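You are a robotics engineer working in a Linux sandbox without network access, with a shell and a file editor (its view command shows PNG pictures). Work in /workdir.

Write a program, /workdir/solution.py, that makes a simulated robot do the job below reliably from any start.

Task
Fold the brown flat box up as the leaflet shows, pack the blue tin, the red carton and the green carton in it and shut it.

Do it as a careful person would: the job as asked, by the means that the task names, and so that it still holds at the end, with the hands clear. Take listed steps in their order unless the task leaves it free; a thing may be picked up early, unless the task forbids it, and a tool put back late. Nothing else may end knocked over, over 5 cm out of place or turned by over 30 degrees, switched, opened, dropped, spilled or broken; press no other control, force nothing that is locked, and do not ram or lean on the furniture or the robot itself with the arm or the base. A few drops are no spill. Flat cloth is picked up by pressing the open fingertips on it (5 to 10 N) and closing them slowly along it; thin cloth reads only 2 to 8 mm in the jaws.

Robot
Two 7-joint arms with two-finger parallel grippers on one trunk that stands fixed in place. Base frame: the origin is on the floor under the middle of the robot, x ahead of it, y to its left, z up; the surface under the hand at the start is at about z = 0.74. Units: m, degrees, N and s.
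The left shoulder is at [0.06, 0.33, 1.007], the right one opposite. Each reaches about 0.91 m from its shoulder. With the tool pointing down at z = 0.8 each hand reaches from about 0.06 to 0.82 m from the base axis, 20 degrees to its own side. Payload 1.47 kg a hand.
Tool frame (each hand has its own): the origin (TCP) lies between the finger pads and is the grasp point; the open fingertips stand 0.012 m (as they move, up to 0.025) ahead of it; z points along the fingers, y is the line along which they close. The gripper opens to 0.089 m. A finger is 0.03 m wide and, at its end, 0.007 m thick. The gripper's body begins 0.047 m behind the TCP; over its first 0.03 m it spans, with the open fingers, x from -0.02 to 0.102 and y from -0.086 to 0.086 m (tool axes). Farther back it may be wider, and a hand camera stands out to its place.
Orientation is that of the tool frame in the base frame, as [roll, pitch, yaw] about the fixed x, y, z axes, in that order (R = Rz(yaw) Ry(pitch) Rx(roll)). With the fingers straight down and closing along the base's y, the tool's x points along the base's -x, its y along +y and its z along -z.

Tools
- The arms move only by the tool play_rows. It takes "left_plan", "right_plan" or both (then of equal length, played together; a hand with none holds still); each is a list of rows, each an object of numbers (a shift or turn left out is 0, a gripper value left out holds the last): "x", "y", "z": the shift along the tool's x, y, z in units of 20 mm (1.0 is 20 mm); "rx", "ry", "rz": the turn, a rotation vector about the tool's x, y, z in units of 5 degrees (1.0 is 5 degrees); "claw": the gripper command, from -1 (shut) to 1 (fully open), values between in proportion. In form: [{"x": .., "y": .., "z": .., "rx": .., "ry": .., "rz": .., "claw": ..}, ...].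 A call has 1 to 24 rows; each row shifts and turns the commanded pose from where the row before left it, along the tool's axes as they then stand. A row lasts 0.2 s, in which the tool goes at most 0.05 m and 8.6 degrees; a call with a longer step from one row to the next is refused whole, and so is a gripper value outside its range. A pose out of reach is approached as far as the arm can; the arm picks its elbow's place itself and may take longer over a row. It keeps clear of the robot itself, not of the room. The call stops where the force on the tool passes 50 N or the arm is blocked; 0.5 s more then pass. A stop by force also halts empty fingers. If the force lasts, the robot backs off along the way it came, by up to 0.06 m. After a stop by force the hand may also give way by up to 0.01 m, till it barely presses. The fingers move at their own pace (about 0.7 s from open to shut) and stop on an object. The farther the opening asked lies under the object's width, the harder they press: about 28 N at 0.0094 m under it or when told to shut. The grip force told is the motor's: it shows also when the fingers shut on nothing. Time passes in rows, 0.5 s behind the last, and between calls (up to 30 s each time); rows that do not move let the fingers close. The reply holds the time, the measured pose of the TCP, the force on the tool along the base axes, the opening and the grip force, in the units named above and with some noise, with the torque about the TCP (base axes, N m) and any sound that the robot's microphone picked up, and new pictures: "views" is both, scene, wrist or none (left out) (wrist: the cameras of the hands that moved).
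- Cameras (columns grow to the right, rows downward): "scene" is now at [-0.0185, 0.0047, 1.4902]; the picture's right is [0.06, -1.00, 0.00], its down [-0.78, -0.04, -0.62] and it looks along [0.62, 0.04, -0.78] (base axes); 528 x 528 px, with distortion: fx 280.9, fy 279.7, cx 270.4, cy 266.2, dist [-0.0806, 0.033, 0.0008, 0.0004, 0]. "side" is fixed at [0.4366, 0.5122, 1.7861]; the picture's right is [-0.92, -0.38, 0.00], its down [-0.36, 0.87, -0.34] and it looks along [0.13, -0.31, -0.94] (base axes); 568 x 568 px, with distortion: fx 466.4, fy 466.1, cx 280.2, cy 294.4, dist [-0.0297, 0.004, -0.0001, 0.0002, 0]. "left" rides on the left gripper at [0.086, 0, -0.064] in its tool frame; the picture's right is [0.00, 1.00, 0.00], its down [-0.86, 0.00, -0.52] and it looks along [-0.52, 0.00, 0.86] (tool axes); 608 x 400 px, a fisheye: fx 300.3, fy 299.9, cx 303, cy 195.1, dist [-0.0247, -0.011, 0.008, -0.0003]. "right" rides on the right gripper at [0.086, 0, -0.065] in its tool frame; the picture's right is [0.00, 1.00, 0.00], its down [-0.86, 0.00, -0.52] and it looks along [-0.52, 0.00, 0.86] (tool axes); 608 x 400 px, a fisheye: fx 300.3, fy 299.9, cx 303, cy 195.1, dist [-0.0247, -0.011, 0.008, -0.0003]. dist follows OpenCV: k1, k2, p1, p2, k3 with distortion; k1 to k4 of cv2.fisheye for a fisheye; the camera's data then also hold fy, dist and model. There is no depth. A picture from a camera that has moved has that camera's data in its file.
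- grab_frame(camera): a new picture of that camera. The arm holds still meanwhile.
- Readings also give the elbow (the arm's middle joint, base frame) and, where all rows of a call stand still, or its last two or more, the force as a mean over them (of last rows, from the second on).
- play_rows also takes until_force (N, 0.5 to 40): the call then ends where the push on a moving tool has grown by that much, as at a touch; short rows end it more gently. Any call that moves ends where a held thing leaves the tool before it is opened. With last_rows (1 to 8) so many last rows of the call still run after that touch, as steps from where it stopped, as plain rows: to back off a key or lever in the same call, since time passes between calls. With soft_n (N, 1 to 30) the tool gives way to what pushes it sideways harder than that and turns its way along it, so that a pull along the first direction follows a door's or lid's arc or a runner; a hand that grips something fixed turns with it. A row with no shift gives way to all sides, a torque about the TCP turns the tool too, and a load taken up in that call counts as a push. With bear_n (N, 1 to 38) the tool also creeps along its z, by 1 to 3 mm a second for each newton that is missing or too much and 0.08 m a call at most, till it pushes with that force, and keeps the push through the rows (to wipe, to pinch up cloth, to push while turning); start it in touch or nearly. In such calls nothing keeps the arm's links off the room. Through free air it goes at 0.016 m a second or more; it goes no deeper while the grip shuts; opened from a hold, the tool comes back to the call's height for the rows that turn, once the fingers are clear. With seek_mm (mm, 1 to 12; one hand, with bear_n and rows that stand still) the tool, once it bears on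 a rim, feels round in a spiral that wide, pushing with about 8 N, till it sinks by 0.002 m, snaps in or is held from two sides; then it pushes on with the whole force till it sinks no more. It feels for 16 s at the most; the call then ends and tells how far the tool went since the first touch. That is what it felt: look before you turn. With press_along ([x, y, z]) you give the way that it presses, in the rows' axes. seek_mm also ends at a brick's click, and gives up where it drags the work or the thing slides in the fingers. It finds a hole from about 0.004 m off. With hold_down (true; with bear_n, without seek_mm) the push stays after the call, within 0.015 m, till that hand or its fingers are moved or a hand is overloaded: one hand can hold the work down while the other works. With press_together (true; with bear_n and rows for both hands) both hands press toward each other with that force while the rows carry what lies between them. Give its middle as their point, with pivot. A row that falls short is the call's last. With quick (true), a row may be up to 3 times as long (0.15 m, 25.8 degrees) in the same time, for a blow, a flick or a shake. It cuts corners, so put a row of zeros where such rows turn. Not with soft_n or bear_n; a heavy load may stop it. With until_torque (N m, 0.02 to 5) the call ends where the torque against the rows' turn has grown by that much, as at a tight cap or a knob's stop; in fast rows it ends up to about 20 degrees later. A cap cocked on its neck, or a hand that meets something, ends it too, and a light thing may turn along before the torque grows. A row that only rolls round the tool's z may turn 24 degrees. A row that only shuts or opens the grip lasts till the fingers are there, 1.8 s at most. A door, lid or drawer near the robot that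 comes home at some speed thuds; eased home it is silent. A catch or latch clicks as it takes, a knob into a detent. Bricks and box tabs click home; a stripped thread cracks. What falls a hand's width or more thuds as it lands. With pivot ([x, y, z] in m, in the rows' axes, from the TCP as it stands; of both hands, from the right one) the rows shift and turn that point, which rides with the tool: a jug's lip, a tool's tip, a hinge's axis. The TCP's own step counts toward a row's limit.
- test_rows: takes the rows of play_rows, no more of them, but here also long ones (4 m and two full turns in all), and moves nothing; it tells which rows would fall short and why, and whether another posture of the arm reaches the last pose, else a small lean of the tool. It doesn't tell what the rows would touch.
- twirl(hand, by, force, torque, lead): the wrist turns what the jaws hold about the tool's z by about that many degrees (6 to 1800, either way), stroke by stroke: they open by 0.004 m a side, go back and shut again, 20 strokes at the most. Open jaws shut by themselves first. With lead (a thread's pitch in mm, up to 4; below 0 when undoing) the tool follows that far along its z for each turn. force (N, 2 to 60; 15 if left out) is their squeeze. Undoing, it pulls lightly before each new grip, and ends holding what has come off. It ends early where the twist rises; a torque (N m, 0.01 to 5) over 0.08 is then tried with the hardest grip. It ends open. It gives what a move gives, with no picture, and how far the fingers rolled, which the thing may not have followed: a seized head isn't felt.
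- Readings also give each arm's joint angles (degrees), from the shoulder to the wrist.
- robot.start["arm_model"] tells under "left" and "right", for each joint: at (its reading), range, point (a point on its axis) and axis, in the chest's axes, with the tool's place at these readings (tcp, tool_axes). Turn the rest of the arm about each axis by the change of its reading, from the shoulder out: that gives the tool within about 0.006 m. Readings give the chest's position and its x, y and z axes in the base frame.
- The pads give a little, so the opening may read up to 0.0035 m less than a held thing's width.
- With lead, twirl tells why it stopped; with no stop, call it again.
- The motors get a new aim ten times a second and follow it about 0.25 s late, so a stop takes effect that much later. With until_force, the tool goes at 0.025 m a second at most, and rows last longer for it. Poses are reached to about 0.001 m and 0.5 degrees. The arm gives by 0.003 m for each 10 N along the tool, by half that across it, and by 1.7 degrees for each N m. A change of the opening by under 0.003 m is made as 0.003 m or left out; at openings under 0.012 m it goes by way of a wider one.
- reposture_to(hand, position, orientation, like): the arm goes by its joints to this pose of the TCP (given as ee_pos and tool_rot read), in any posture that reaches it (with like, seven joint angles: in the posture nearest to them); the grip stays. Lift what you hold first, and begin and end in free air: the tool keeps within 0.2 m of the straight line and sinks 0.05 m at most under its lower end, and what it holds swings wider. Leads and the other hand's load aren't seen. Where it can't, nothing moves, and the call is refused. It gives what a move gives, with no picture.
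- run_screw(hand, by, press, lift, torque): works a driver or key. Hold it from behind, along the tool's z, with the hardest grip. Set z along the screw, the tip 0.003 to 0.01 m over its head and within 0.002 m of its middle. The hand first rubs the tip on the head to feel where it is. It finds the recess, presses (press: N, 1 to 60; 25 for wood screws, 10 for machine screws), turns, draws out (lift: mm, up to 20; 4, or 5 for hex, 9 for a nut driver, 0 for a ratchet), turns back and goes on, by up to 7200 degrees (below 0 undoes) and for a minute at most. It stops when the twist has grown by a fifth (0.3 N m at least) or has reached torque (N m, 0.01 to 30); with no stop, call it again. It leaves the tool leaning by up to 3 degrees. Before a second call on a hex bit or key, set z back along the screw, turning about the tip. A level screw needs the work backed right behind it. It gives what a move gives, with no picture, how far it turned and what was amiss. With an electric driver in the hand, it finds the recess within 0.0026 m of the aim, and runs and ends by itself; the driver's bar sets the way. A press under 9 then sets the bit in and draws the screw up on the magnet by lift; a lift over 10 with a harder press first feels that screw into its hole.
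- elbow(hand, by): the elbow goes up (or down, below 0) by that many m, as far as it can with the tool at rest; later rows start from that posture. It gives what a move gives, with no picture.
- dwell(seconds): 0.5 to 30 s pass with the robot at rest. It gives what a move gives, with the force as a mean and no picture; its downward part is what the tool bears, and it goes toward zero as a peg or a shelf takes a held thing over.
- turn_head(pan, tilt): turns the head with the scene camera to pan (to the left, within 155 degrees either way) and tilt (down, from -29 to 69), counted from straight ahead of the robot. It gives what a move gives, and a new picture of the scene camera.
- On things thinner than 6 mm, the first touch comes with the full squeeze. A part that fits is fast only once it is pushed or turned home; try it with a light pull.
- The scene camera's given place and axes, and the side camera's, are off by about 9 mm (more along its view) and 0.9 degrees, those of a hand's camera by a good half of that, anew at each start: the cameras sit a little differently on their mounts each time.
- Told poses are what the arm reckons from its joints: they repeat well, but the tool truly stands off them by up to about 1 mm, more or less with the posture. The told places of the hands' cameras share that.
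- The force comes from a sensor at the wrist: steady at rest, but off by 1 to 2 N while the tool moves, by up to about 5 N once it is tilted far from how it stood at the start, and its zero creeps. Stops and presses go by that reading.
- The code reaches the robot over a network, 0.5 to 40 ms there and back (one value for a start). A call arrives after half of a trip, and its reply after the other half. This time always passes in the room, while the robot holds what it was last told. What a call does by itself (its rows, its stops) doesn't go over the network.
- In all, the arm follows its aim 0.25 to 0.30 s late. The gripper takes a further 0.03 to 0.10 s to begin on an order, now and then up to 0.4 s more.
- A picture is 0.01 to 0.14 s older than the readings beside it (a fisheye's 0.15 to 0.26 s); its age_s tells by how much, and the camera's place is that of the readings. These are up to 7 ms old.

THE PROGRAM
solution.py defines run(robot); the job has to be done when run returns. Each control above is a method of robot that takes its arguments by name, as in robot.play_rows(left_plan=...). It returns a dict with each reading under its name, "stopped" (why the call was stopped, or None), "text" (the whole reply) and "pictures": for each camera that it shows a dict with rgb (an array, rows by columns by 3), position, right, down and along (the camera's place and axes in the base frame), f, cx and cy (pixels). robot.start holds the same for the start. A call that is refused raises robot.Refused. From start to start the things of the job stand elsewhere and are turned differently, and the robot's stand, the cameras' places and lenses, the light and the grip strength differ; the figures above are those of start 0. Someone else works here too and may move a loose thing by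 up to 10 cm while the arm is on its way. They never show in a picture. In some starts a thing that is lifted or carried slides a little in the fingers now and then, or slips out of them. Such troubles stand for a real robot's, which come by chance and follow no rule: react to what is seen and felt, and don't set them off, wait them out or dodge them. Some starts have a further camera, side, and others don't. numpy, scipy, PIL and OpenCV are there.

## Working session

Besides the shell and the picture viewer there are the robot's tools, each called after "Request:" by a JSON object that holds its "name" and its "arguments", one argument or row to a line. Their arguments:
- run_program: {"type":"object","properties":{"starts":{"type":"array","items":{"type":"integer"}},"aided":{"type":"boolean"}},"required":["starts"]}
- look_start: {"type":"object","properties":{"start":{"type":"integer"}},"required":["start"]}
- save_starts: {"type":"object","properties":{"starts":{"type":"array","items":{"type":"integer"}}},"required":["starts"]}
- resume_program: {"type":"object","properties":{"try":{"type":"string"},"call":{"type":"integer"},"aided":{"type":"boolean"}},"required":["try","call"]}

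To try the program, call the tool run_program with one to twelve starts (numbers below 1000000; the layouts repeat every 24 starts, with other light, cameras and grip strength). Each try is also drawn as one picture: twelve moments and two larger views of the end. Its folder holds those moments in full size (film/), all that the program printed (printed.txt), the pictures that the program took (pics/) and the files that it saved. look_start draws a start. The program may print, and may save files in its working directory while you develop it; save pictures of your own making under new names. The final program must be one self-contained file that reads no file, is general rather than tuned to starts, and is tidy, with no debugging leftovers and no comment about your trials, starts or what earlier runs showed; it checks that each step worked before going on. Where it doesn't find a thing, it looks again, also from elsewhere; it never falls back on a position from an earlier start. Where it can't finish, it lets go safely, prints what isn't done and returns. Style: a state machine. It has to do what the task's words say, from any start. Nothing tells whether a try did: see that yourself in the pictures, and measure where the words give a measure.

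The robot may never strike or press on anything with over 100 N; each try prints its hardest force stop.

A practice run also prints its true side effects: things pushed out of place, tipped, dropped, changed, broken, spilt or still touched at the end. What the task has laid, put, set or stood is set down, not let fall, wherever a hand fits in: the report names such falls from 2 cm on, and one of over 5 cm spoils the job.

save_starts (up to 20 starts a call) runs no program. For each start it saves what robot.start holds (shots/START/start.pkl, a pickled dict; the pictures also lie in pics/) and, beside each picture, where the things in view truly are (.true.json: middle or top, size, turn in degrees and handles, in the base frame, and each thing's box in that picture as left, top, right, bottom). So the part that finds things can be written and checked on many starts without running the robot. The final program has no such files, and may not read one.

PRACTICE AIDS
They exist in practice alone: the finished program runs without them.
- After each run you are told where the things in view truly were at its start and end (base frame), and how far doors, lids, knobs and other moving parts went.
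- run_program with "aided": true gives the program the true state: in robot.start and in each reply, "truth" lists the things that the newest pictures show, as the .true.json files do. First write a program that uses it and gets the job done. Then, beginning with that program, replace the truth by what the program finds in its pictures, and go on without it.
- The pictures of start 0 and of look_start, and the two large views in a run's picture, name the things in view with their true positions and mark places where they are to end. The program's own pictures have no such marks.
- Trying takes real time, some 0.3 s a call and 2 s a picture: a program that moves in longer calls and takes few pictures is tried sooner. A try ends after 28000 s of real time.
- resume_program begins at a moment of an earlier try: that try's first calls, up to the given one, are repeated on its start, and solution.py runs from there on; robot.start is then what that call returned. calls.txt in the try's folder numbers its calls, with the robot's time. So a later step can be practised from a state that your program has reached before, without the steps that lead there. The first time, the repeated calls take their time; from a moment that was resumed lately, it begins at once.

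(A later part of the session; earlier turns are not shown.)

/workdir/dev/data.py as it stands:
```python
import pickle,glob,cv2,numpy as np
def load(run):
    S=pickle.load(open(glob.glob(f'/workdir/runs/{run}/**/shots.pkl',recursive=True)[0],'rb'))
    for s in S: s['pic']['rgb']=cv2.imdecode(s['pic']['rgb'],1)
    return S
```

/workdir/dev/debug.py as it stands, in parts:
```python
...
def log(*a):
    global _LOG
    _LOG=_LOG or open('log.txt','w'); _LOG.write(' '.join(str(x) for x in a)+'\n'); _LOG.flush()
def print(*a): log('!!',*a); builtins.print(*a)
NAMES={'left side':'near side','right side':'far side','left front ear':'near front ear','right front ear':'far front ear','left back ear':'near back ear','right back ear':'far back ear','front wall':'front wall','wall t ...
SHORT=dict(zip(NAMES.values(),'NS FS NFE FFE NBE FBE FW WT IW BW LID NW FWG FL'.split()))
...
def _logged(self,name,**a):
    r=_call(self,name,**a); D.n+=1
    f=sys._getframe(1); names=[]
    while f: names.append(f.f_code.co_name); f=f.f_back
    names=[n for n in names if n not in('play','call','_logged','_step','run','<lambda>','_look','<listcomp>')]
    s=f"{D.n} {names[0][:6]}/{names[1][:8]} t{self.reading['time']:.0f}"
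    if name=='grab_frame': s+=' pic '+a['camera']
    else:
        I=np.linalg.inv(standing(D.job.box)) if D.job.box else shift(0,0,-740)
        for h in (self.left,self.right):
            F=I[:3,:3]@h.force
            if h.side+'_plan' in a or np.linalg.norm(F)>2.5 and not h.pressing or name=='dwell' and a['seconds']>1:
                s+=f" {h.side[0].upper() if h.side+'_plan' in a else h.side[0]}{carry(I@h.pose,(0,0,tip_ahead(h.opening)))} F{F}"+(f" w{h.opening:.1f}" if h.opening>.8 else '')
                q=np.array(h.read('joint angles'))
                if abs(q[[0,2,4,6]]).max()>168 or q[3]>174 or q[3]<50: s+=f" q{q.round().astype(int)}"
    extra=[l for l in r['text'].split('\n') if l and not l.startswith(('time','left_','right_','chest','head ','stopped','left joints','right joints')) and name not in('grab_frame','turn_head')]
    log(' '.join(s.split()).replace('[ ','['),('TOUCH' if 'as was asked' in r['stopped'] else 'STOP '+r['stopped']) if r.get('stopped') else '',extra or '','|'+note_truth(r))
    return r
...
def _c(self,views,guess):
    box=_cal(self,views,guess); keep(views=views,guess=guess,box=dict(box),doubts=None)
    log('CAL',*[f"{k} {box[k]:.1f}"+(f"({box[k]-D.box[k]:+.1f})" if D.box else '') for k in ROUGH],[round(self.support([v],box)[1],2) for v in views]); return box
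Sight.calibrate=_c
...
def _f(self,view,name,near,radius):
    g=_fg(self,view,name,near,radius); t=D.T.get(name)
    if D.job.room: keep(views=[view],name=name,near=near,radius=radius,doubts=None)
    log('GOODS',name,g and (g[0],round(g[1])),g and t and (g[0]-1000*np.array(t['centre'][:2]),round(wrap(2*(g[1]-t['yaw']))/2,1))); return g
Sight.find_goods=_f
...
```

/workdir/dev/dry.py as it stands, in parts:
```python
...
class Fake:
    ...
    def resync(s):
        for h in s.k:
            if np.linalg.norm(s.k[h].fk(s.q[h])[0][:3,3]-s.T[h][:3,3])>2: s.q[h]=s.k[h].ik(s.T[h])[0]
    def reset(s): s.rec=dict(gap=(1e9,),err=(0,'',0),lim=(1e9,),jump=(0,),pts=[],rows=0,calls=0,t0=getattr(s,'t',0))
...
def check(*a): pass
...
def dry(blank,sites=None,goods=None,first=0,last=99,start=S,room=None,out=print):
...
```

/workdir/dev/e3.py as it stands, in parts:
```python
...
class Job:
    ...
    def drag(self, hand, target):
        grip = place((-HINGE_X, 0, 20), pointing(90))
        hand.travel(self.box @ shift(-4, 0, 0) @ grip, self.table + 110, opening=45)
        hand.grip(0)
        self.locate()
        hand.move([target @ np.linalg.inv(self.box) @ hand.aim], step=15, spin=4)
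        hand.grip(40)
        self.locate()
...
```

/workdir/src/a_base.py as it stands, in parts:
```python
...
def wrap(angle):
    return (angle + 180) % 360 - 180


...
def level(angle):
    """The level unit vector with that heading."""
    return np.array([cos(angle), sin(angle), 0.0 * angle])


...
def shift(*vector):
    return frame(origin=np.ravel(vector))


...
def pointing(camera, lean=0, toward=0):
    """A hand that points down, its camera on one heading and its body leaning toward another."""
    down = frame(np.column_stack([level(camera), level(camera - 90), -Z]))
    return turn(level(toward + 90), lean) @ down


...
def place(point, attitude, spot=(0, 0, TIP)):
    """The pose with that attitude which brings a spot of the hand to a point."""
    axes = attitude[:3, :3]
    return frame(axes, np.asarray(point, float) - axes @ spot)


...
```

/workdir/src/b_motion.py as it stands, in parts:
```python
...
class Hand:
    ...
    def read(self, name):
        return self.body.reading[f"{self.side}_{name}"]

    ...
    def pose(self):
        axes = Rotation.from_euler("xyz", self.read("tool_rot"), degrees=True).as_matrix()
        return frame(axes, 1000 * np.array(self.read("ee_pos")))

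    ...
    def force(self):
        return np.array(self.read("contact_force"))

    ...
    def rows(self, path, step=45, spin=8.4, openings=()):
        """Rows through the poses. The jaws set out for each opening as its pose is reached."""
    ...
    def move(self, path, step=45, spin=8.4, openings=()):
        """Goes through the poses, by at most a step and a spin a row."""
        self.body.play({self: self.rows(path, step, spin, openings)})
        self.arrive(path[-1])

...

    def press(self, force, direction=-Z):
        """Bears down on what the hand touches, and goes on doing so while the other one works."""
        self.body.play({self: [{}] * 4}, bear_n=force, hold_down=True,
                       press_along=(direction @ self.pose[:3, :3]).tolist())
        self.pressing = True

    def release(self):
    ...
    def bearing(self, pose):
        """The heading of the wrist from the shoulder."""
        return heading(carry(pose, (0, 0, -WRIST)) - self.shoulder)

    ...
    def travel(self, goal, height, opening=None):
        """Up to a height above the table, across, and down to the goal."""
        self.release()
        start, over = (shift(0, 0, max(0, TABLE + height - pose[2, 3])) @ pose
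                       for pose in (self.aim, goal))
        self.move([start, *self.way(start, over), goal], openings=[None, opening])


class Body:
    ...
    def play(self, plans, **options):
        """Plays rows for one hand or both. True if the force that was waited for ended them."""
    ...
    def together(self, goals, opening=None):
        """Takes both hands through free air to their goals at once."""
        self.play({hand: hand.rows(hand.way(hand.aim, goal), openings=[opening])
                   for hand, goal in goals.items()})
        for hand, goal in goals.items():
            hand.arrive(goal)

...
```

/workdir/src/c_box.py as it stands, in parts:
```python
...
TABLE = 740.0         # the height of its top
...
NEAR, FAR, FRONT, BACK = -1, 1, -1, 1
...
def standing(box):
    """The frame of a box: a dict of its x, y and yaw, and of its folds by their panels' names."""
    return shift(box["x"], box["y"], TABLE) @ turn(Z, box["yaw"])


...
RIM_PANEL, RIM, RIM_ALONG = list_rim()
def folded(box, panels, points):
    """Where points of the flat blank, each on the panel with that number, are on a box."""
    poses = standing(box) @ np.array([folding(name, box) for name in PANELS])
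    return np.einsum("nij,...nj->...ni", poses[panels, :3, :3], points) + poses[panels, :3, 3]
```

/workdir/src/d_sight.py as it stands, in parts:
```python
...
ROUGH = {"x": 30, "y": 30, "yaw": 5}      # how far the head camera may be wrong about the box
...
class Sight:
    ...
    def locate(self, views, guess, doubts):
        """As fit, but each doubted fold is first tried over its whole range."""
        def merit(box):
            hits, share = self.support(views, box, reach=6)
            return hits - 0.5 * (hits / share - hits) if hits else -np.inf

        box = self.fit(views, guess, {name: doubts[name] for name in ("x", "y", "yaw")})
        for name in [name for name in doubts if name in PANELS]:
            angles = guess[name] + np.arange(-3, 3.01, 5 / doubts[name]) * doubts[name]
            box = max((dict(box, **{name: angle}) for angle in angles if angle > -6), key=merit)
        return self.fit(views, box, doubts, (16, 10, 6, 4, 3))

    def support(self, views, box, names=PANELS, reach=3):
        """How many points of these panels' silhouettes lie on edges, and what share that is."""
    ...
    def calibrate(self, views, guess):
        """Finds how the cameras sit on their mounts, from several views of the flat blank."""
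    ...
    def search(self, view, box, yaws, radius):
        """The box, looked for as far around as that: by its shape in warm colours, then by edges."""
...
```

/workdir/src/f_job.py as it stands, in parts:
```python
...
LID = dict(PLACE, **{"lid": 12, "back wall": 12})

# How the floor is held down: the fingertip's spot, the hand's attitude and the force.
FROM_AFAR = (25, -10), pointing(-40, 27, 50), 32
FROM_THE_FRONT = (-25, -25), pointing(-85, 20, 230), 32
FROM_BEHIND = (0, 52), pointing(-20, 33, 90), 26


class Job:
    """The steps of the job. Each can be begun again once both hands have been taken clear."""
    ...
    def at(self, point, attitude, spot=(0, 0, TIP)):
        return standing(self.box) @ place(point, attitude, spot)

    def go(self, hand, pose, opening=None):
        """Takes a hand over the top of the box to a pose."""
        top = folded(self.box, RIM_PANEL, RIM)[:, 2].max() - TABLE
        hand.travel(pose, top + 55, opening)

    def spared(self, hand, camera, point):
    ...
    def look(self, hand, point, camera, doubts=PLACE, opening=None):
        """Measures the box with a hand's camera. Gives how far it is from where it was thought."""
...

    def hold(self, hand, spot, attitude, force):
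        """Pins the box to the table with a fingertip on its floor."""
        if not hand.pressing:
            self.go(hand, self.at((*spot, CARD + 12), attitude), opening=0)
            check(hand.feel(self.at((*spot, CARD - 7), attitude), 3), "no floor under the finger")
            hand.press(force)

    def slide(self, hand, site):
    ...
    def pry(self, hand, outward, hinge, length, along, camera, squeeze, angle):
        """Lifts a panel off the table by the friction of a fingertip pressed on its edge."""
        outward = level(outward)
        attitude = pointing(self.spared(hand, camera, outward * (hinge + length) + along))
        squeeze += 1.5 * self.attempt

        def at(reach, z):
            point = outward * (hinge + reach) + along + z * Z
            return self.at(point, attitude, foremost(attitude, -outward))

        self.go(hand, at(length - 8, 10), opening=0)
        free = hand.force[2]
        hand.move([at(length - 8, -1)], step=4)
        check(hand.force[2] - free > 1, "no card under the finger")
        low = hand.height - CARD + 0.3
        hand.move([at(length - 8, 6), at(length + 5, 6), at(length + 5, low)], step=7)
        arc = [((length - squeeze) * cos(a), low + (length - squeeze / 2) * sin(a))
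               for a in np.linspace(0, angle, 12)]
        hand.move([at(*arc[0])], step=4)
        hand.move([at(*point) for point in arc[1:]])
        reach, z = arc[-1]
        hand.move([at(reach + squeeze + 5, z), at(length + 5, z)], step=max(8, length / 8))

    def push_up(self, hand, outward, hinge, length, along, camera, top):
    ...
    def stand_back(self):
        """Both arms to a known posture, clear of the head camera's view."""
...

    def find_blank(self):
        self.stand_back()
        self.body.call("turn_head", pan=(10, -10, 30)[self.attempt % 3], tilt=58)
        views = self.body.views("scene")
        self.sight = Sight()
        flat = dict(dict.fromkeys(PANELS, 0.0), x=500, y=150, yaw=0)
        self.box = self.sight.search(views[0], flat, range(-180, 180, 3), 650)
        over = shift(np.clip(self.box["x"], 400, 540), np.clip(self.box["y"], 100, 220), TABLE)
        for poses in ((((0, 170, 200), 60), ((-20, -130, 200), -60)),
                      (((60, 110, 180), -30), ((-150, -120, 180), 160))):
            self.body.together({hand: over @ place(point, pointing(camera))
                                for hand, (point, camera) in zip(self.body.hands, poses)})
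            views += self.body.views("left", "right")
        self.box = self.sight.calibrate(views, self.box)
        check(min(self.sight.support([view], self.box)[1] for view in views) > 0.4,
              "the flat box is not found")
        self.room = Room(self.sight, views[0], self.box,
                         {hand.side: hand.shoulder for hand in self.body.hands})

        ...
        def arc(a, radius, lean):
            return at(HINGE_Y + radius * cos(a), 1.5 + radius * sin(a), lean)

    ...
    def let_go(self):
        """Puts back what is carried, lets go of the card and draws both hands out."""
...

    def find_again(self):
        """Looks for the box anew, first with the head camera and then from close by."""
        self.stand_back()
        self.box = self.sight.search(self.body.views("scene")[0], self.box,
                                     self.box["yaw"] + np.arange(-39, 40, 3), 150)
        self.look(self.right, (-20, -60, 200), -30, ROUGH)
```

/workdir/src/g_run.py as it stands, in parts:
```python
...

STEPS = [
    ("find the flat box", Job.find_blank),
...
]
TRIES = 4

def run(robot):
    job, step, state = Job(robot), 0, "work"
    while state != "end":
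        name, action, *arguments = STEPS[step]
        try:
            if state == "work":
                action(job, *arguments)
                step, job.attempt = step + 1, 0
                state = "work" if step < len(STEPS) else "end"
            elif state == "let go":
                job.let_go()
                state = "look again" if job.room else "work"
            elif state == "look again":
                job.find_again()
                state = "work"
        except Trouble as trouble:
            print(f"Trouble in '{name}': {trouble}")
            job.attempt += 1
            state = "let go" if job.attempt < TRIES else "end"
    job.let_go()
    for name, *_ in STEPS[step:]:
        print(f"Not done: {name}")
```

```bash
cd /workdir; grep -n "def hold" -A22 dev/e1.py; grep -rn "brace" runs/013_start16/*.py runs/017_start16/*.py | head; ls runs/013_start16; cat dev/dry.py; cat dev/t5.py
```

```text
15:    def hold(self, hand, spot, attitude, force, brace=(0, 0)):
16-        hand.travel(self.at((*spot, 16), attitude), self.table + 130, opening=0)
17-        if not hand.move([self.at((*spot, -4), attitude)], step=3, until_force=3):
18-            raise Trouble('no floor')
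19-        want = self.box[:3, :3] @ (*brace, force)
20-        hand.move([shift(0, 0, -0.35 * force) @ hand.aim], step=5)
21-        for _ in range(3):
22-            error = hand.force - want
23-            if np.linalg.norm(error) < 1 + 0.06 * force: break
24-            hand.move([shift(error * (0.4, 0.4, 0.55)) @ hand.aim], step=5)
25-    def let_go(self, hand):
26-        hand.move([shift(0, 0, 1) @ hand.pose, shift(0, 0, 20) @ hand.pose], step=8)
27-    def fold_side(self, hand, s, y0, y1):
28-        att, spot = pointing(180), (FINGER * s, 0, TIP)
29-        def at(x, y, z): return self.at((s * x, y, z), att, spot)
30-        hand.travel(at(154, y0, 8), self.table + 110, opening=0)
31-        hand.settle(at(154, y0, 4)); hand.settle(at(153, y0, 0.9))
32-        pre = 13
33-        def arc(a): return at(HINGE_X + (WALL - pre) * cos(a), y0, 0.9 + WALL * sin(a) * (1 - pre / 96))
34-        hand.move([arc(0)], step=4)
35-        hand.move([arc(a) for a in range(4, 21, 4)])
36-        hand.move([arc(a) for a in range(25, 46, 5)])
37-        hand.move([at(103, y0, 36)], step=6)
runs/013_start16/solution.py:274:    def hold(self, hand, spot, attitude, force, brace=(0, 0), z=3):
runs/013_start16/solution.py:278:        want = self.box[:3, :3] @ (*brace, force)
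runs/017_start16/solution.py:285:    def hold(self, hand, spot, attitude, force, brace=(0, 0), z=3):
runs/017_start16/solution.py:289:        want = self.box[:3, :3] @ (*brace, force)
calls.txt
film
film.png
log.txt
pics
printed.txt
solution.py
"""Kinematic dry run of the job's steps: joint limits, arm gap, swept volume."""
import sys,time,pickle; sys.path.insert(0,'/workdir/dev')
import kin
from kin import Kin,gap,hand_balls
import os
for f in ('a_base','b_motion','c_box','d_sight','e_site','f_job','g_run'):
    if os.path.exists(f'/workdir/src/{f}.py'): exec(compile(open(f'/workdir/src/{f}.py').read(),f'/workdir/src/{f}.py','exec'))
np.set_printoptions(precision=0,suppress=True,linewidth=200)
S=kin.S
def rotvec(R):
    v=np.array([R[2,1]-R[1,2],R[0,2]-R[2,0],R[1,0]-R[0,1]])/2; s=np.linalg.norm(v); c=(np.trace(R)-1)/2
    return v*(np.arctan2(s,c)/s if s>1e-9 else 1)
def cross(a,b): return np.stack([a[...,1]*b[...,2]-a[...,2]*b[...,1],a[...,2]*b[...,0]-a[...,0]*b[...,2],a[...,0]*b[...,1]-a[...,1]*b[...,0]],-1)
def step_ik(k,T,q,its=12):
    e0=None; lo,hi=k.rng[:,0]+.02,k.rng[:,1]-.02
    for it in range(its):
        F,A,P=k.fk(q); e=np.r_[(T[:3,3]-F[:3,3])/300,rotvec(T[:3,:3]@F[:3,:3].T)]
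        if e0 is None: e0=P[3]; q0=q.copy()
        if np.linalg.norm(e)<1e-3 and it>0: break
        J=np.r_[cross(A,F[:3,3]-P).T/300,A.T]; Je=np.zeros((3,7)); Je[:,:3]=cross(A[:3],P[3]-P[:3]).T/300
        near=np.clip((lo+.15-q),0,None)-np.clip(q-(hi-.15),0,None); w=(near!=0)*0.3
        M=np.r_[J,.03*Je,.012*np.eye(7),np.diag(w)*.2]; r=np.r_[e,.03*(e0-P[3])/300,.012*(q0-q),.2*w*near]
        d=np.linalg.lstsq(M,r,rcond=None)[0]; q=np.clip(q+d*min(1,.35/np.abs(d).max()),lo,hi)
    return q,np.linalg.norm(e)*300
class Fake:
    class Refused(Exception): pass
    def __init__(s,start=S):
        s.start=dict(start); s.k={h:Kin(S,h) for h in('left','right')}
        s.q={h:np.radians(start[h+'_joint angles']) for h in s.k}; s.T={h:s.k[h].fk(s.q[h])[0] for h in s.k}; s.w={h:89 for h in s.k}
        s.start.update(s.reply()); s.t=0; s.reset(); s.balls={h:s.k[h].balls(s.q[h],89) for h in s.k}
    def resync(s):
        for h in s.k:
            if np.linalg.norm(s.k[h].fk(s.q[h])[0][:3,3]-s.T[h][:3,3])>2: s.q[h]=s.k[h].ik(s.T[h])[0]
    def reset(s): s.rec=dict(gap=(1e9,),err=(0,'',0),lim=(1e9,),jump=(0,),pts=[],rows=0,calls=0,t0=getattr(s,'t',0))
    def reply(s):
        r=dict(stopped=None,text='')
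        for h in s.k:
            r.update({h+'_ee_pos':s.T[h][:3,3]/1000,h+'_tool_rot':Rotation.from_matrix(s.T[h][:3,:3]).as_euler('xyz',degrees=True),h+'_contact_force':[0,0,0],h+'_grip_width':s.w[h]/1000,h+'_joint angles':np.degrees(s.q[h])})
        return r
    def note(s,h,err,dq):
        k=s.k[h]; q=s.q[h]; R=s.rec
        m=np.degrees(np.minimum(q-k.rng[:,0],k.rng[:,1]-q)); R['lim']=min(R['lim'],(round(m.min()),h[0],int(m.argmin())+1,R['calls']))
        R['err']=max(R['err'],(round(err),h[0],R['calls'])); R['jump']=max(R['jump'],(round(np.degrees(abs(dq).max())),h[0],int(abs(dq).argmax())+1,R['calls']))
        s.balls[h]=k.balls(q,s.w[h]); g,i=gap(s.balls['left'],s.balls['right']); R['gap']=min(R['gap'],(round(g),int(i[0]),int(i[1]),R['calls']))
        R['pts'].append((h,s.T[h],s.w[h],*s.balls[h],np.degrees(q),R['calls'],err))
    def play_rows(s,left_plan=None,right_plan=None,**o):
        plans={h:p for h,p in(('left',left_plan),('right',right_plan)) if p}; s.rec['calls']+=1; s.t+=.6
        for i in range(len(next(iter(plans.values())))):
            s.t+=.2
            for h,p in plans.items():
                r=p[i]; g=lambda *k:np.array([r.get(a,0) for a in k])
                assert np.linalg.norm(g('x','y','z'))*20<=50.01 and np.linalg.norm(g('rx','ry','rz'))*5<=8.61,r
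                if 'claw' in r: s.w[h]=(r['claw']+1)*89/2; s.t+=.5
                s.T[h]=s.T[h]@frame(Rotation.from_rotvec(np.radians(5*g('rx','ry','rz'))).as_matrix(),20*g('x','y','z'))
                q=s.q[h]; s.q[h],err=step_ik(s.k[h],s.T[h],q); s.note(h,err,s.q[h]-q)
        return s.reply()
    def dwell(s,seconds): s.t+=seconds; return s.reply()
    def turn_head(s,**k): return s.reply()
    def reposture_to(s,hand,position,orientation,like):
        s.T[hand]=frame(Rotation.from_euler('xyz',orientation,degrees=True).as_matrix(),1000*np.array(position))
        s.q[hand],err=step_ik(s.k[hand],s.T[hand],np.radians(like),60); s.note(hand,err,np.zeros(7)); return s.reply()
def check(*a): pass
def feel(self,goal,force,step=3): self.move([goal]); return force<10
Hand.feel=feel
Body.views=lambda self,*c:[None for _ in c]
Sight.locate=lambda self,v,guess,doubts:dict(guess)
Sight.support=lambda self,*a,**k:(100,1)
Sight.calibrate=lambda self,v,guess:dict(guess)
def dry(blank,sites=None,goods=None,first=0,last=99,start=S,room=None,out=print):
    fake=Fake(start); job=Job(fake)
    Sight.search=lambda self,v,b,y,r:dict(b,x=blank[0],y=blank[1],yaw=blank[2])
    goods=goods or {n:(np.array([430.,-150-80*i]),0) for i,n in enumerate(GOODS)}
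    Sight.find_goods=lambda self,v,name,near,radius,**k:(np.array(near),0) if radius==150 else goods[name]
    class R:
        def __init__(s,*a): s.goods=dict(goods)
        def site(s,box,kind):
            if room: p=room.site(box,kind); out('  site',np.array(list(p.values()))); return p
            return dict(zip(('x','y','yaw'),sites[kind is LIDDING]))
    globals()['Room'],keep=R,globals().get('Room'); res={}
    for i,(name,step,*args) in enumerate(STEPS):
        if i>last: break
        if 0<i<first: continue
        if i==first and first>11: job.box.update({n:90 for n in PANELS if 'side' in n or 'ear' in n or 'front' in n or n in('wall top','inner wall')})
        if i==first and first==3: job.box['near side']=78
        fake.resync(); fake.reset(); step(job,*args); r=fake.rec; r['box']=dict(job.box); res[i]=r
        out(f"{i:2d} {name[:26]:26s} t{fake.t-r['t0']:3.0f} gap{r['gap']} lim{r['lim']} err{r['err']} jump{r['jump']}")
    globals()['Room']=keep
    return res
def setg(**k): globals().update(k)
if 'FOLDING' not in globals(): FOLDING,LIDDING=object(),object()
if __name__=='__main__':
    t=time.time(); dry((449,211,0),((440,210,4),(440,105,4))); print(time.time()-t)
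from dry import *
import dry as DR
from data import load
cal=pickle.load(open('v/cal.pkl','rb')); ims=[]
SH={'left':np.array([60,330,1007.]),'right':np.array([60,-330,1007.])}
G={}
for f in ('a_base','b_motion','c_box','d_sight','e_site'): exec(open(f'/workdir/src/{f}.py').read(),G)
for s in cal:
    D=load(f'036_start{s}'); v=G['View']('scene',D[0]['pic']); sg=G['Sight'](); st,sg.mounts=cal[s]
    t=time.time(); r=G['Room'](sg,v,st,SH); sites=[]
    start=pickle.load(open(f'/workdir/shots/{s}/start.pkl','rb'))
    res=dry((st['x'],st['y'],st['yaw']),goods=r.goods,start=start,room=r,out=lambda *a:sites.append(a[1]) if len(a)>1 else 0)
    o=''
    for i,x in res.items():
        if x['err'][0]>1 or x['lim'][0]<10: o+=f" {i}:{x['lim'][1]}{x['lim'][2]}={x['lim'][0]}@{x['lim'][3]}"+(f"E{x['err']}" if x['err'][0]>1 else '')
        if x['gap'][0]<22: o+=f" {i}:g{x['gap']}"
        if x['jump'][0]>25: o+=f" {i}:j{x['jump']}"
    cl=[round(r.clearance[tuple(r.cells(laid(p[None],n['free']))[0].T)].min()) for p,n in zip(sites,(FOLDING,LIDDING))]
    print(s,*sites,cl,o.replace(', ',',').replace("'",''),f'{time.time()-t:.1f}s')
    im,_=sg.from_above(v,v.colour,TABLE,(500,100),1600,4); im=np.uint8(im[...,::-1]).copy(); im[r.clearance==0]=(0,0,255); im[r.cells(np.array([r.brink,0]))[0]]=(0,255,0)
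    for p,n,c in zip(sites,(FOLDING,LIDDING),((255,0,0),(0,255,255))): im[tuple(r.cells(laid(p[None],n['free']))[0].T)]=c
    im=im[::-1,::-1][110:300,40:330].copy(); cv2.putText(im,str(s),(5,20),0,0.7,(0,255,255),2); ims.append(cv2.resize(im,None,fx=1.3,fy=1.3,interpolation=0))
cv2.imwrite('v/a.png',np.vstack([np.hstack(ims[i*4:i*4+4]) for i in range(3)]))
```

```bash
cd /workdir; python3 - <<'E'
import re
def sub(f,a,b,n=1):
    s=open(f).read(); assert s.count(a)>=1,(f,a); open(f,'w').write(s.replace(a,b) if n==0 else s.replace(a,b,n))
sub('src/b_motion.py','''    def press(self, force, direction=-Z):
        """Bears down on what the hand touches, and goes on doing so while the other one works."""
        self.body.play({self: [{}] * 4}, bear_n=force, hold_down=True,
                       press_along=(direction @ self.pose[:3, :3]).tolist())
        self.pressing = True
''','''    def press(self, force, drag=(0, 0, 0)):
        """Bears down on what the hand touches, and goes on doing so while the other one works.

        The load bends the arm outward, so the hand draws back till it drags only as asked.
        """
        draw = -0.15 * force * level(self.bearing(self.pose))
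        for _ in range(4):
            path = [shift(part * draw) @ self.aim for part in (0.25, 0.5, 0.75, 1)]
            self.body.play({self: self.rows(path)}, bear_n=force, hold_down=True,
                           press_along=(-Z @ self.pose[:3, :3]).tolist())
            draw = 0.4 * (self.force + drag) * (1, 1, 0)
            if np.linalg.norm(draw) < 1:
                break
        self.pressing = True
''')
sub('src/f_job.py','''# How the floor is held down: the fingertip's spot, the hand's attitude and the force.
FROM_AFAR = (25, -10), pointing(-40, 27, 50), 32
FROM_THE_FRONT = (-25, -25), pointing(-85, 20, 230), 32
FROM_BEHIND = (0, 52), pointing(-20, 33, 90), 26
''','''# How the floor is held down: the fingertip's spot, the hand's attitude, its force and its drag.
FROM_AFAR = (25, -10), pointing(-40, 27, 50), 30, -3 * X
FROM_THE_FRONT = (-25, -25), pointing(-85, 20, 230), 30, 3 * X
FROM_BEHIND = (0, 52), pointing(-20, 33, 90), 26, -2 * Y
''')
sub('src/f_job.py','def hold(self, hand, spot, attitude, force):','def hold(self, hand, spot, attitude, force, drag):')
sub('src/f_job.py','            hand.press(force)\n','            hand.press(force, standing(self.box)[:3, :3] @ drag)\n')
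sub('src/f_job.py','''        reach, z = arc[-1]
        hand.move([at(reach + squeeze + 5, z), at(length + 5, z)], step=max(8, length / 8))
''','''        pushing, (reach, z) = hand.force, arc[-1]
        hand.move([at(reach + squeeze + 5, z), at(length + 5, z)], step=max(8, length / 8))
        check(np.linalg.norm(pushing - hand.force) > 1, "the panel's edge slipped off the finger")
''')
sub('src/f_job.py','''        over = shift(np.clip(self.box["x"], 400, 540), np.clip(self.box["y"], 100, 220), TABLE)
        for poses in ((((0, 170, 200), 60), ((-20, -130, 200), -60)),
                      (((60, 110, 180), -30), ((-150, -120, 180), 160))):
            self.body.together({hand: over @ place(point, pointing(camera))
                                for hand, (point, camera) in zip(self.body.hands, poses)})
            views += self.body.views("left", "right")
        self.box = self.sight.calibrate(views, self.box)
''','''        views += self.survey()
        self.box = self.sight.calibrate(views, self.box)
''')
sub('src/f_job.py','''    def find_blank(self):
''','''    def survey(self):
        """Pictures of the box from four sides."""
        over = shift(np.clip(self.box["x"], 400, 540), np.clip(self.box["y"], 100, 220),
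                     TABLE + max(0, self.top() - 130))
        views = []
        for poses in ((((0, 170, 200), 60), ((-20, -130, 200), -60)),
                      (((60, 110, 180), -30), ((-150, -120, 180), 160))):
            self.body.together({hand: over @ place(point, pointing(camera))
                                for hand, (point, camera) in zip(self.body.hands, poses)})
            views += self.body.views("left", "right")
        return views

    def find_blank(self):
''')
sub('src/f_job.py','''    def go(self, hand, pose, opening=None):
        """Takes a hand over the top of the box to a pose."""
        top = folded(self.box, RIM_PANEL, RIM)[:, 2].max() - TABLE
        hand.travel(pose, top + 55, opening)
''','''    def top(self):
        return folded(self.box, RIM_PANEL, RIM)[:, 2].max() - TABLE

    def go(self, hand, pose, opening=None):
        """Takes a hand over the top of the box to a pose."""
        hand.travel(pose, self.top() + 55, opening)
''')
sub('src/f_job.py','''        top = folded(self.box, RIM_PANEL, RIM)[:, 2].max() - TABLE
        self.look(self.left, (40, 200, top + 110), 0, dict(LID, **dict.fromkeys(panels, 15)), 60)
''','''        doubts = dict(LID, **dict.fromkeys(panels, 15))
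        self.look(self.left, (40, 200, self.top() + 110), 0, doubts, 60)
''')
sub('src/f_job.py','''    def find_again(self):
        """Looks for the box anew, first with the head camera and then from close by."""
        self.stand_back()
        self.box = self.sight.search(self.body.views("scene")[0], self.box,
                                     self.box["yaw"] + np.arange(-39, 40, 3), 150)
        self.look(self.right, (-20, -60, 200), -30, ROUGH)
''','''    def find_again(self, panels):
        """Looks anew for the box and the folds of some panels, from afar and from close by."""
        self.stand_back()
        self.box = self.sight.search(self.body.views("scene")[0], self.box,
                                     self.box["yaw"] + np.arange(-39, 40, 3), 150)
        views = self.survey()
        self.stand_back()
        self.box = self.sight.locate(views, self.box, dict(ROUGH, **dict.fromkeys(panels, 40)))
        check(self.sight.support(views, self.box)[1] > 0.4, "the box is not found")
''')
sub('src/d_sight.py','''            angles = guess[name] + np.arange(-3, 3.01, 5 / doubts[name]) * doubts[name]
            box = max((dict(box, **{name: angle}) for angle in angles if angle > -6), key=merit)
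''','''            angles = np.arange(0, min(guess[name] + 3 * doubts[name], 130), 5.0)
            box = max((dict(box, **{name: angle}) for angle in angles), key=merit)
''')
s=open('src/g_run.py').read()
a=s.index('STEPS = ['); b=s.index('TRIES = 4')
s=s[:a]+'''# Each state of the work: what it is for, its step with its arguments, and the panels it turns.
STEPS = [
    ("find the flat box", Job.find_blank, [], []),
    ("fold the near side", Job.fold_side, [NEAR], ["near side"]),
    ("slide the blank into free room", Job.slide_blank, [], ["near side"]),
    ("fold the far side", Job.fold_side, [FAR], ["far side"]),
    ("fold the far back ear", Job.fold_ear, [FAR, BACK], ["far side"]),
    ("fold the near back ear", Job.fold_ear, [NEAR, BACK], ["near side"]),
    ("fold the far front ear", Job.fold_ear, [FAR, FRONT], ["far side"]),
    ("fold the near front ear", Job.fold_ear, [NEAR, FRONT], ["near side"]),
    ("raise the front wall", Job.raise_front, [], ["front wall"]),
    ("bend the inner wall", Job.bend_inner_wall, [], ["front wall", "inner wall"]),
    ("roll the front wall over", Job.roll_over, [], ["front wall", "inner wall"]),
    ("slide the tray", Job.slide_tray, [], []),
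    ("raise the back wall", Job.raise_back, [], ["back wall", "lid"]),
    ("bend the near wing", Job.bend_wing, [NEAR], ["back wall", "lid", "near wing"]),
    ("bend the far wing", Job.bend_wing, [FAR], ["back wall", "lid", "far wing"]),
    ("fold the flap", Job.bend_flap, [], ["back wall", "lid", "flap"]),
    ("fold the far wing", Job.flatten_wing, [FAR], ["back wall", "lid", "far wing"]),
    ("fold the near wing", Job.flatten_wing, [NEAR], ["back wall", "lid", "near wing"]),
    ("pack the blue tin", Job.pack, ["blue tin"], []),
    ("pack the red carton", Job.pack, ["red carton"], []),
    ("pack the green carton", Job.pack, ["green carton"], []),
    ("shut the lid", Job.shut, [], ["back wall", "lid"]),
]
'''+s[b:]
s=s.replace('name, action, *arguments = STEPS[step]','name, action, arguments, panels = STEPS[step]').replace('job.find_again()','job.find_again(panels)')
open('src/g_run.py','w').write(s)
sub('dev/dry.py','for i,(name,step,*args) in enumerate(STEPS):','for i,(name,step,args,_) in enumerate(STEPS):')
sub('dev/dry.py',"        fake.resync(); fake.reset(); step(job,*args)","        if i in again: job.let_go(); fake.reset(); job.find_again([]); r=fake.rec; out(f\"   again gap{r['gap']} lim{r['lim']} err{r['err']}\")\n        fake.resync(); fake.reset(); step(job,*args)")
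sub('dev/dry.py',"room=None,out=print):","room=None,out=print,again=()):")
sub('dev/dry.py',"dict(b,x=blank[0],y=blank[1],yaw=blank[2])","dict(b,x=blank[0],y=blank[1],yaw=blank[2]) if r>200 else dict(b)")
sub('dev/dry.py',"((440,210,4),(440,105,4)));","((440,210,4),(440,105,4)),again=range(1,22) if len(sys.argv)>1 else ());")
sub('dev/debug.py',"('time','left_',","('stops so far','time','left_',")
sub('dev/debug.py',"[round(self.support([v],box)[1],2) for","[round(float(self.support([v],box)[1]),2) for")
sub('dev/debug.py',"g and (g[0],round(g[1])),g and t and (g[0]-1000*np.array(t['centre'][:2]),round(wrap(2*(g[1]-t['yaw']))/2,1)))","g and np.r_[g[0],g[1]],g and t and np.r_[g[0]-1000*np.array(t['centre'][:2]),wrap(2*(g[1]-t['yaw']))/2])")
sub('dev/debug.py',"def print(*a): log('!!',*a); builtins.print(*a)","def print(*a):\n    if not a[0].startswith('Not done'): log('!!',*a); builtins.print(*a)")
E
python3 dev/dry.py 1
```

```text
 0 find the flat box          t 18 gap(94, 1, 6, 4) lim(27, 'l', 7, 1) err(0, 'r', 5) jump(8, 'r', 2, 3)
   again gap(94, 1, 6, 4) lim(25, 'r', 3, 1) err(0, 'r', 7)
 1 fold the near side         t 46 gap(42, 14, 11, 16) lim(42, 'r', 4, 7) err(0, 'r', 19) jump(9, 'l', 7, 1)
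   again gap(66, 0, 1, 1) lim(25, 'r', 3, 6) err(0, 'r', 7)
 2 slide the blank into free  t 12 gap(142, 12, 11, 2) lim(45, 'r', 4, 2) err(0, 'r', 5) jump(7, 'l', 6, 1)
   again gap(94, 1, 6, 3) lim(24, 'r', 3, 5) err(0, 'r', 6)
 3 fold the far side          t 47 gap(16, 6, 5, 16) lim(10, 'l', 7, 17) err(0, 'r', 6) jump(13, 'r', 7, 1)
   again gap(57, 6, 4, 1) lim(24, 'r', 3, 6) err(0, 'r', 7)
 4 fold the far back ear      t 24 gap(103, 4, 4, 8) lim(14, 'r', 7, 3) err(0, 'r', 6) jump(13, 'r', 7, 1)
   again gap(94, 1, 6, 3) lim(24, 'r', 3, 5) err(0, 'r', 6)
 5 fold the near back ear     t 24 gap(71, 0, 1, 8) lim(9, 'l', 4, 7) err(0, 'r', 6) jump(19, 'l', 1, 7)
   again gap(94, 1, 6, 3) lim(24, 'r', 3, 5) err(0, 'r', 6)
 6 fold the far front ear     t 22 gap(111, 6, 4, 6) lim(34, 'l', 4, 2) err(0, 'r', 7) jump(16, 'l', 7, 2)
   again gap(94, 1, 6, 3) lim(24, 'r', 3, 5) err(0, 'r', 6)
 7 fold the near front ear    t 22 gap(113, 0, 3, 6) lim(26, 'r', 7, 5) err(0, 'r', 7) jump(15, 'l', 7, 2)
   again gap(94, 1, 6, 3) lim(24, 'r', 3, 5) err(0, 'r', 6)
 8 raise the front wall       t 29 gap(141, 2, 1, 11) lim(30, 'r', 7, 11) err(0, 'r', 13) jump(15, 'l', 7, 1)
   again gap(94, 1, 6, 3) lim(24, 'r', 3, 5) err(0, 'r', 6)
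 9 bend the inner wall        t 25 gap(38, 12, 11, 7) lim(35, 'l', 4, 1) err(0, 'r', 10) jump(15, 'r', 7, 7)
   again gap(53, 0, 5, 1) lim(24, 'r', 3, 5) err(0, 'r', 6)
10 roll the front wall over   t 57 gap(26, 2, 8, 24) lim(27, 'l', 4, 25) err(0, 'r', 33) jump(14, 'l', 7, 1)
   again gap(33, 1, 5, 1) lim(24, 'r', 3, 5) err(0, 'r', 6)
11 slide the tray             t 11 gap(182, 12, 11, 3) lim(38, 'l', 4, 1) err(0, 'r', 5) jump(8, 'r', 4, 3)
   again gap(94, 1, 6, 3) lim(41, 'l', 4, 1) err(0, 'r', 6)
12 raise the back wall        t 48 gap(120, 0, 5, 14) lim(32, 'l', 4, 5) err(0, 'r', 3) jump(10, 'l', 7, 16)
   again gap(94, 1, 6, 3) lim(46, 'r', 4, 5) err(0, 'r', 6)
13 bend the near wing         t 28 gap(78, 9, 11, 7) lim(10, 'l', 4, 5) err(0, 'r', 3) jump(12, 'l', 7, 7)
   again gap(94, 1, 6, 3) lim(46, 'r', 4, 5) err(0, 'r', 6)
14 bend the far wing          t 30 gap(78, 9, 11, 7) lim(25, 'l', 7, 4) err(0, 'r', 3) jump(7, 'r', 2, 2)
   again gap(94, 1, 6, 3) lim(46, 'r', 4, 5) err(0, 'r', 6)
15 fold the flap              t 28 gap(85, 11, 10, 7) lim(42, 'l', 4, 7) err(0, 'r', 3) jump(13, 'l', 7, 4)
   again gap(94, 1, 6, 3) lim(41, 'r', 4, 5) err(0, 'r', 6)
16 fold the far wing          t 24 gap(174, 1, 11, 7) lim(45, 'l', 4, 5) err(0, 'r', 3) jump(8, 'l', 7, 7)
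   again gap(94, 1, 6, 3) lim(41, 'r', 4, 5) err(0, 'r', 6)
17 fold the near wing         t 24 gap(173, 1, 10, 7) lim(9, 'l', 4, 4) err(0, 'r', 3) jump(9, 'l', 6, 7)
   again gap(94, 1, 6, 3) lim(41, 'r', 4, 5) err(0, 'r', 6)
18 pack the blue tin          t 16 gap(134, 1, 10, 10) lim(39, 'r', 4, 2) err(0, 'r', 10) jump(10, 'r', 4, 7)
   again gap(94, 1, 6, 3) lim(41, 'r', 4, 5) err(0, 'r', 6)
19 pack the red carton        t 16 gap(204, 8, 10, 10) lim(34, 'r', 4, 3) err(0, 'r', 10) jump(7, 'r', 6, 2)
   again gap(94, 1, 6, 3) lim(41, 'r', 4, 5) err(0, 'r', 6)
20 pack the green carton      t 16 gap(195, 1, 10, 7) lim(31, 'r', 4, 4) err(0, 'r', 10) jump(9, 'r', 4, 7)
   again gap(94, 1, 6, 3) lim(41, 'r', 4, 5) err(0, 'r', 6)
21 shut the lid               t 59 gap(81, 3, 0, 20) lim(33, 'l', 4, 12) err(0, 'r', 24) jump(10, 'r', 7, 18)
6.110385179519653
```

```bash
cd /workdir; python3 dev/dry.py | cut -c1-110; ./B tries=2
```

```text
 0 find the flat box          t 18 gap(94, 1, 6, 4) lim(27, 'l', 7, 1) err(0, 'r', 5) jump(8, 'r', 2, 3)
 1 fold the near side         t 38 gap(42, 14, 11, 15) lim(57, 'l', 4, 1) err(0, 'r', 18) jump(13, 'r', 1, 7)
 2 slide the blank into free  t 12 gap(75, 14, 11, 1) lim(50, 'l', 4, 2) err(0, 'r', 6) jump(7, 'r', 7, 3)
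 3 fold the far side          t 49 gap(16, 6, 5, 17) lim(14, 'l', 7, 19) err(0, 'r', 7) jump(7, 'r', 7, 2)
 4 fold the far back ear      t 18 gap(75, 6, 5, 1) lim(48, 'l', 7, 1) err(0, 'l', 4) jump(7, 'l', 7, 2)
 5 fold the near back ear     t 14 gap(70, 0, 1, 2) lim(10, 'l', 4, 1) err(0, 'l', 3) jump(16, 'l', 1, 1)
 6 fold the far front ear     t 20 gap(111, 6, 4, 7) lim(19, 'l', 4, 3) err(0, 'r', 8) jump(17, 'l', 1, 3)
 7 fold the near front ear    t 13 gap(113, 0, 3, 2) lim(41, 'r', 7, 1) err(0, 'r', 3) jump(11, 'r', 4, 1)
 8 raise the front wall       t 21 gap(141, 2, 1, 8) lim(38, 'r', 7, 8) err(0, 'r', 10) jump(8, 'r', 6, 1)
 9 bend the inner wall        t 18 gap(38, 12, 11, 4) lim(47, 'r', 4, 1) err(0, 'r', 7) jump(16, 'r', 7, 1)
10 roll the front wall over   t 50 gap(26, 2, 8, 21) lim(27, 'l', 4, 22) err(0, 'r', 30) jump(14, 'r', 7, 1)
11 slide the tray             t  9 gap(32, 2, 9, 1) lim(27, 'l', 4, 1) err(0, 'r', 5) jump(9, 'l', 5, 1)
12 raise the back wall        t 41 gap(120, 3, 5, 11) lim(32, 'l', 4, 2) err(0, 'l', 14) jump(10, 'l', 7, 13)
13 bend the near wing         t 21 gap(78, 9, 11, 4) lim(10, 'l', 4, 4) err(0, 'l', 8) jump(12, 'l', 7, 4)
14 bend the far wing          t 26 gap(78, 9, 11, 5) lim(24, 'l', 7, 2) err(0, 'l', 9) jump(8, 'l', 7, 9)
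15 fold the flap              t 21 gap(85, 11, 10, 4) lim(42, 'l', 4, 4) err(0, 'l', 8) jump(13, 'l', 7, 4)
16 fold the far wing          t 19 gap(174, 1, 11, 1) lim(45, 'l', 4, 2) err(0, 'l', 4) jump(7, 'l', 7, 4)
17 fold the near wing         t 19 gap(173, 1, 10, 4) lim(9, 'l', 4, 1) err(0, 'l', 4) jump(9, 'l', 6, 4)
18 pack the blue tin          t 17 gap(135, 8, 10, 11) lim(40, 'r', 4, 4) err(0, 'r', 11) jump(10, 'r', 4, 8)
19 pack the red carton        t 15 gap(135, 8, 10, 1) lim(34, 'r', 4, 3) err(0, 'r', 10) jump(10, 'r', 4, 2)
20 pack the green carton      t 15 gap(202, 1, 5, 10) lim(31, 'r', 4, 4) err(0, 'r', 10) jump(9, 'r', 4, 7)
21 shut the lid               t 59 gap(81, 3, 0, 20) lim(33, 'l', 4, 12) err(0, 'r', 24) jump(9, 'r', 7, 18)
2.1175217628479004
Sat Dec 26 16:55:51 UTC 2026
```

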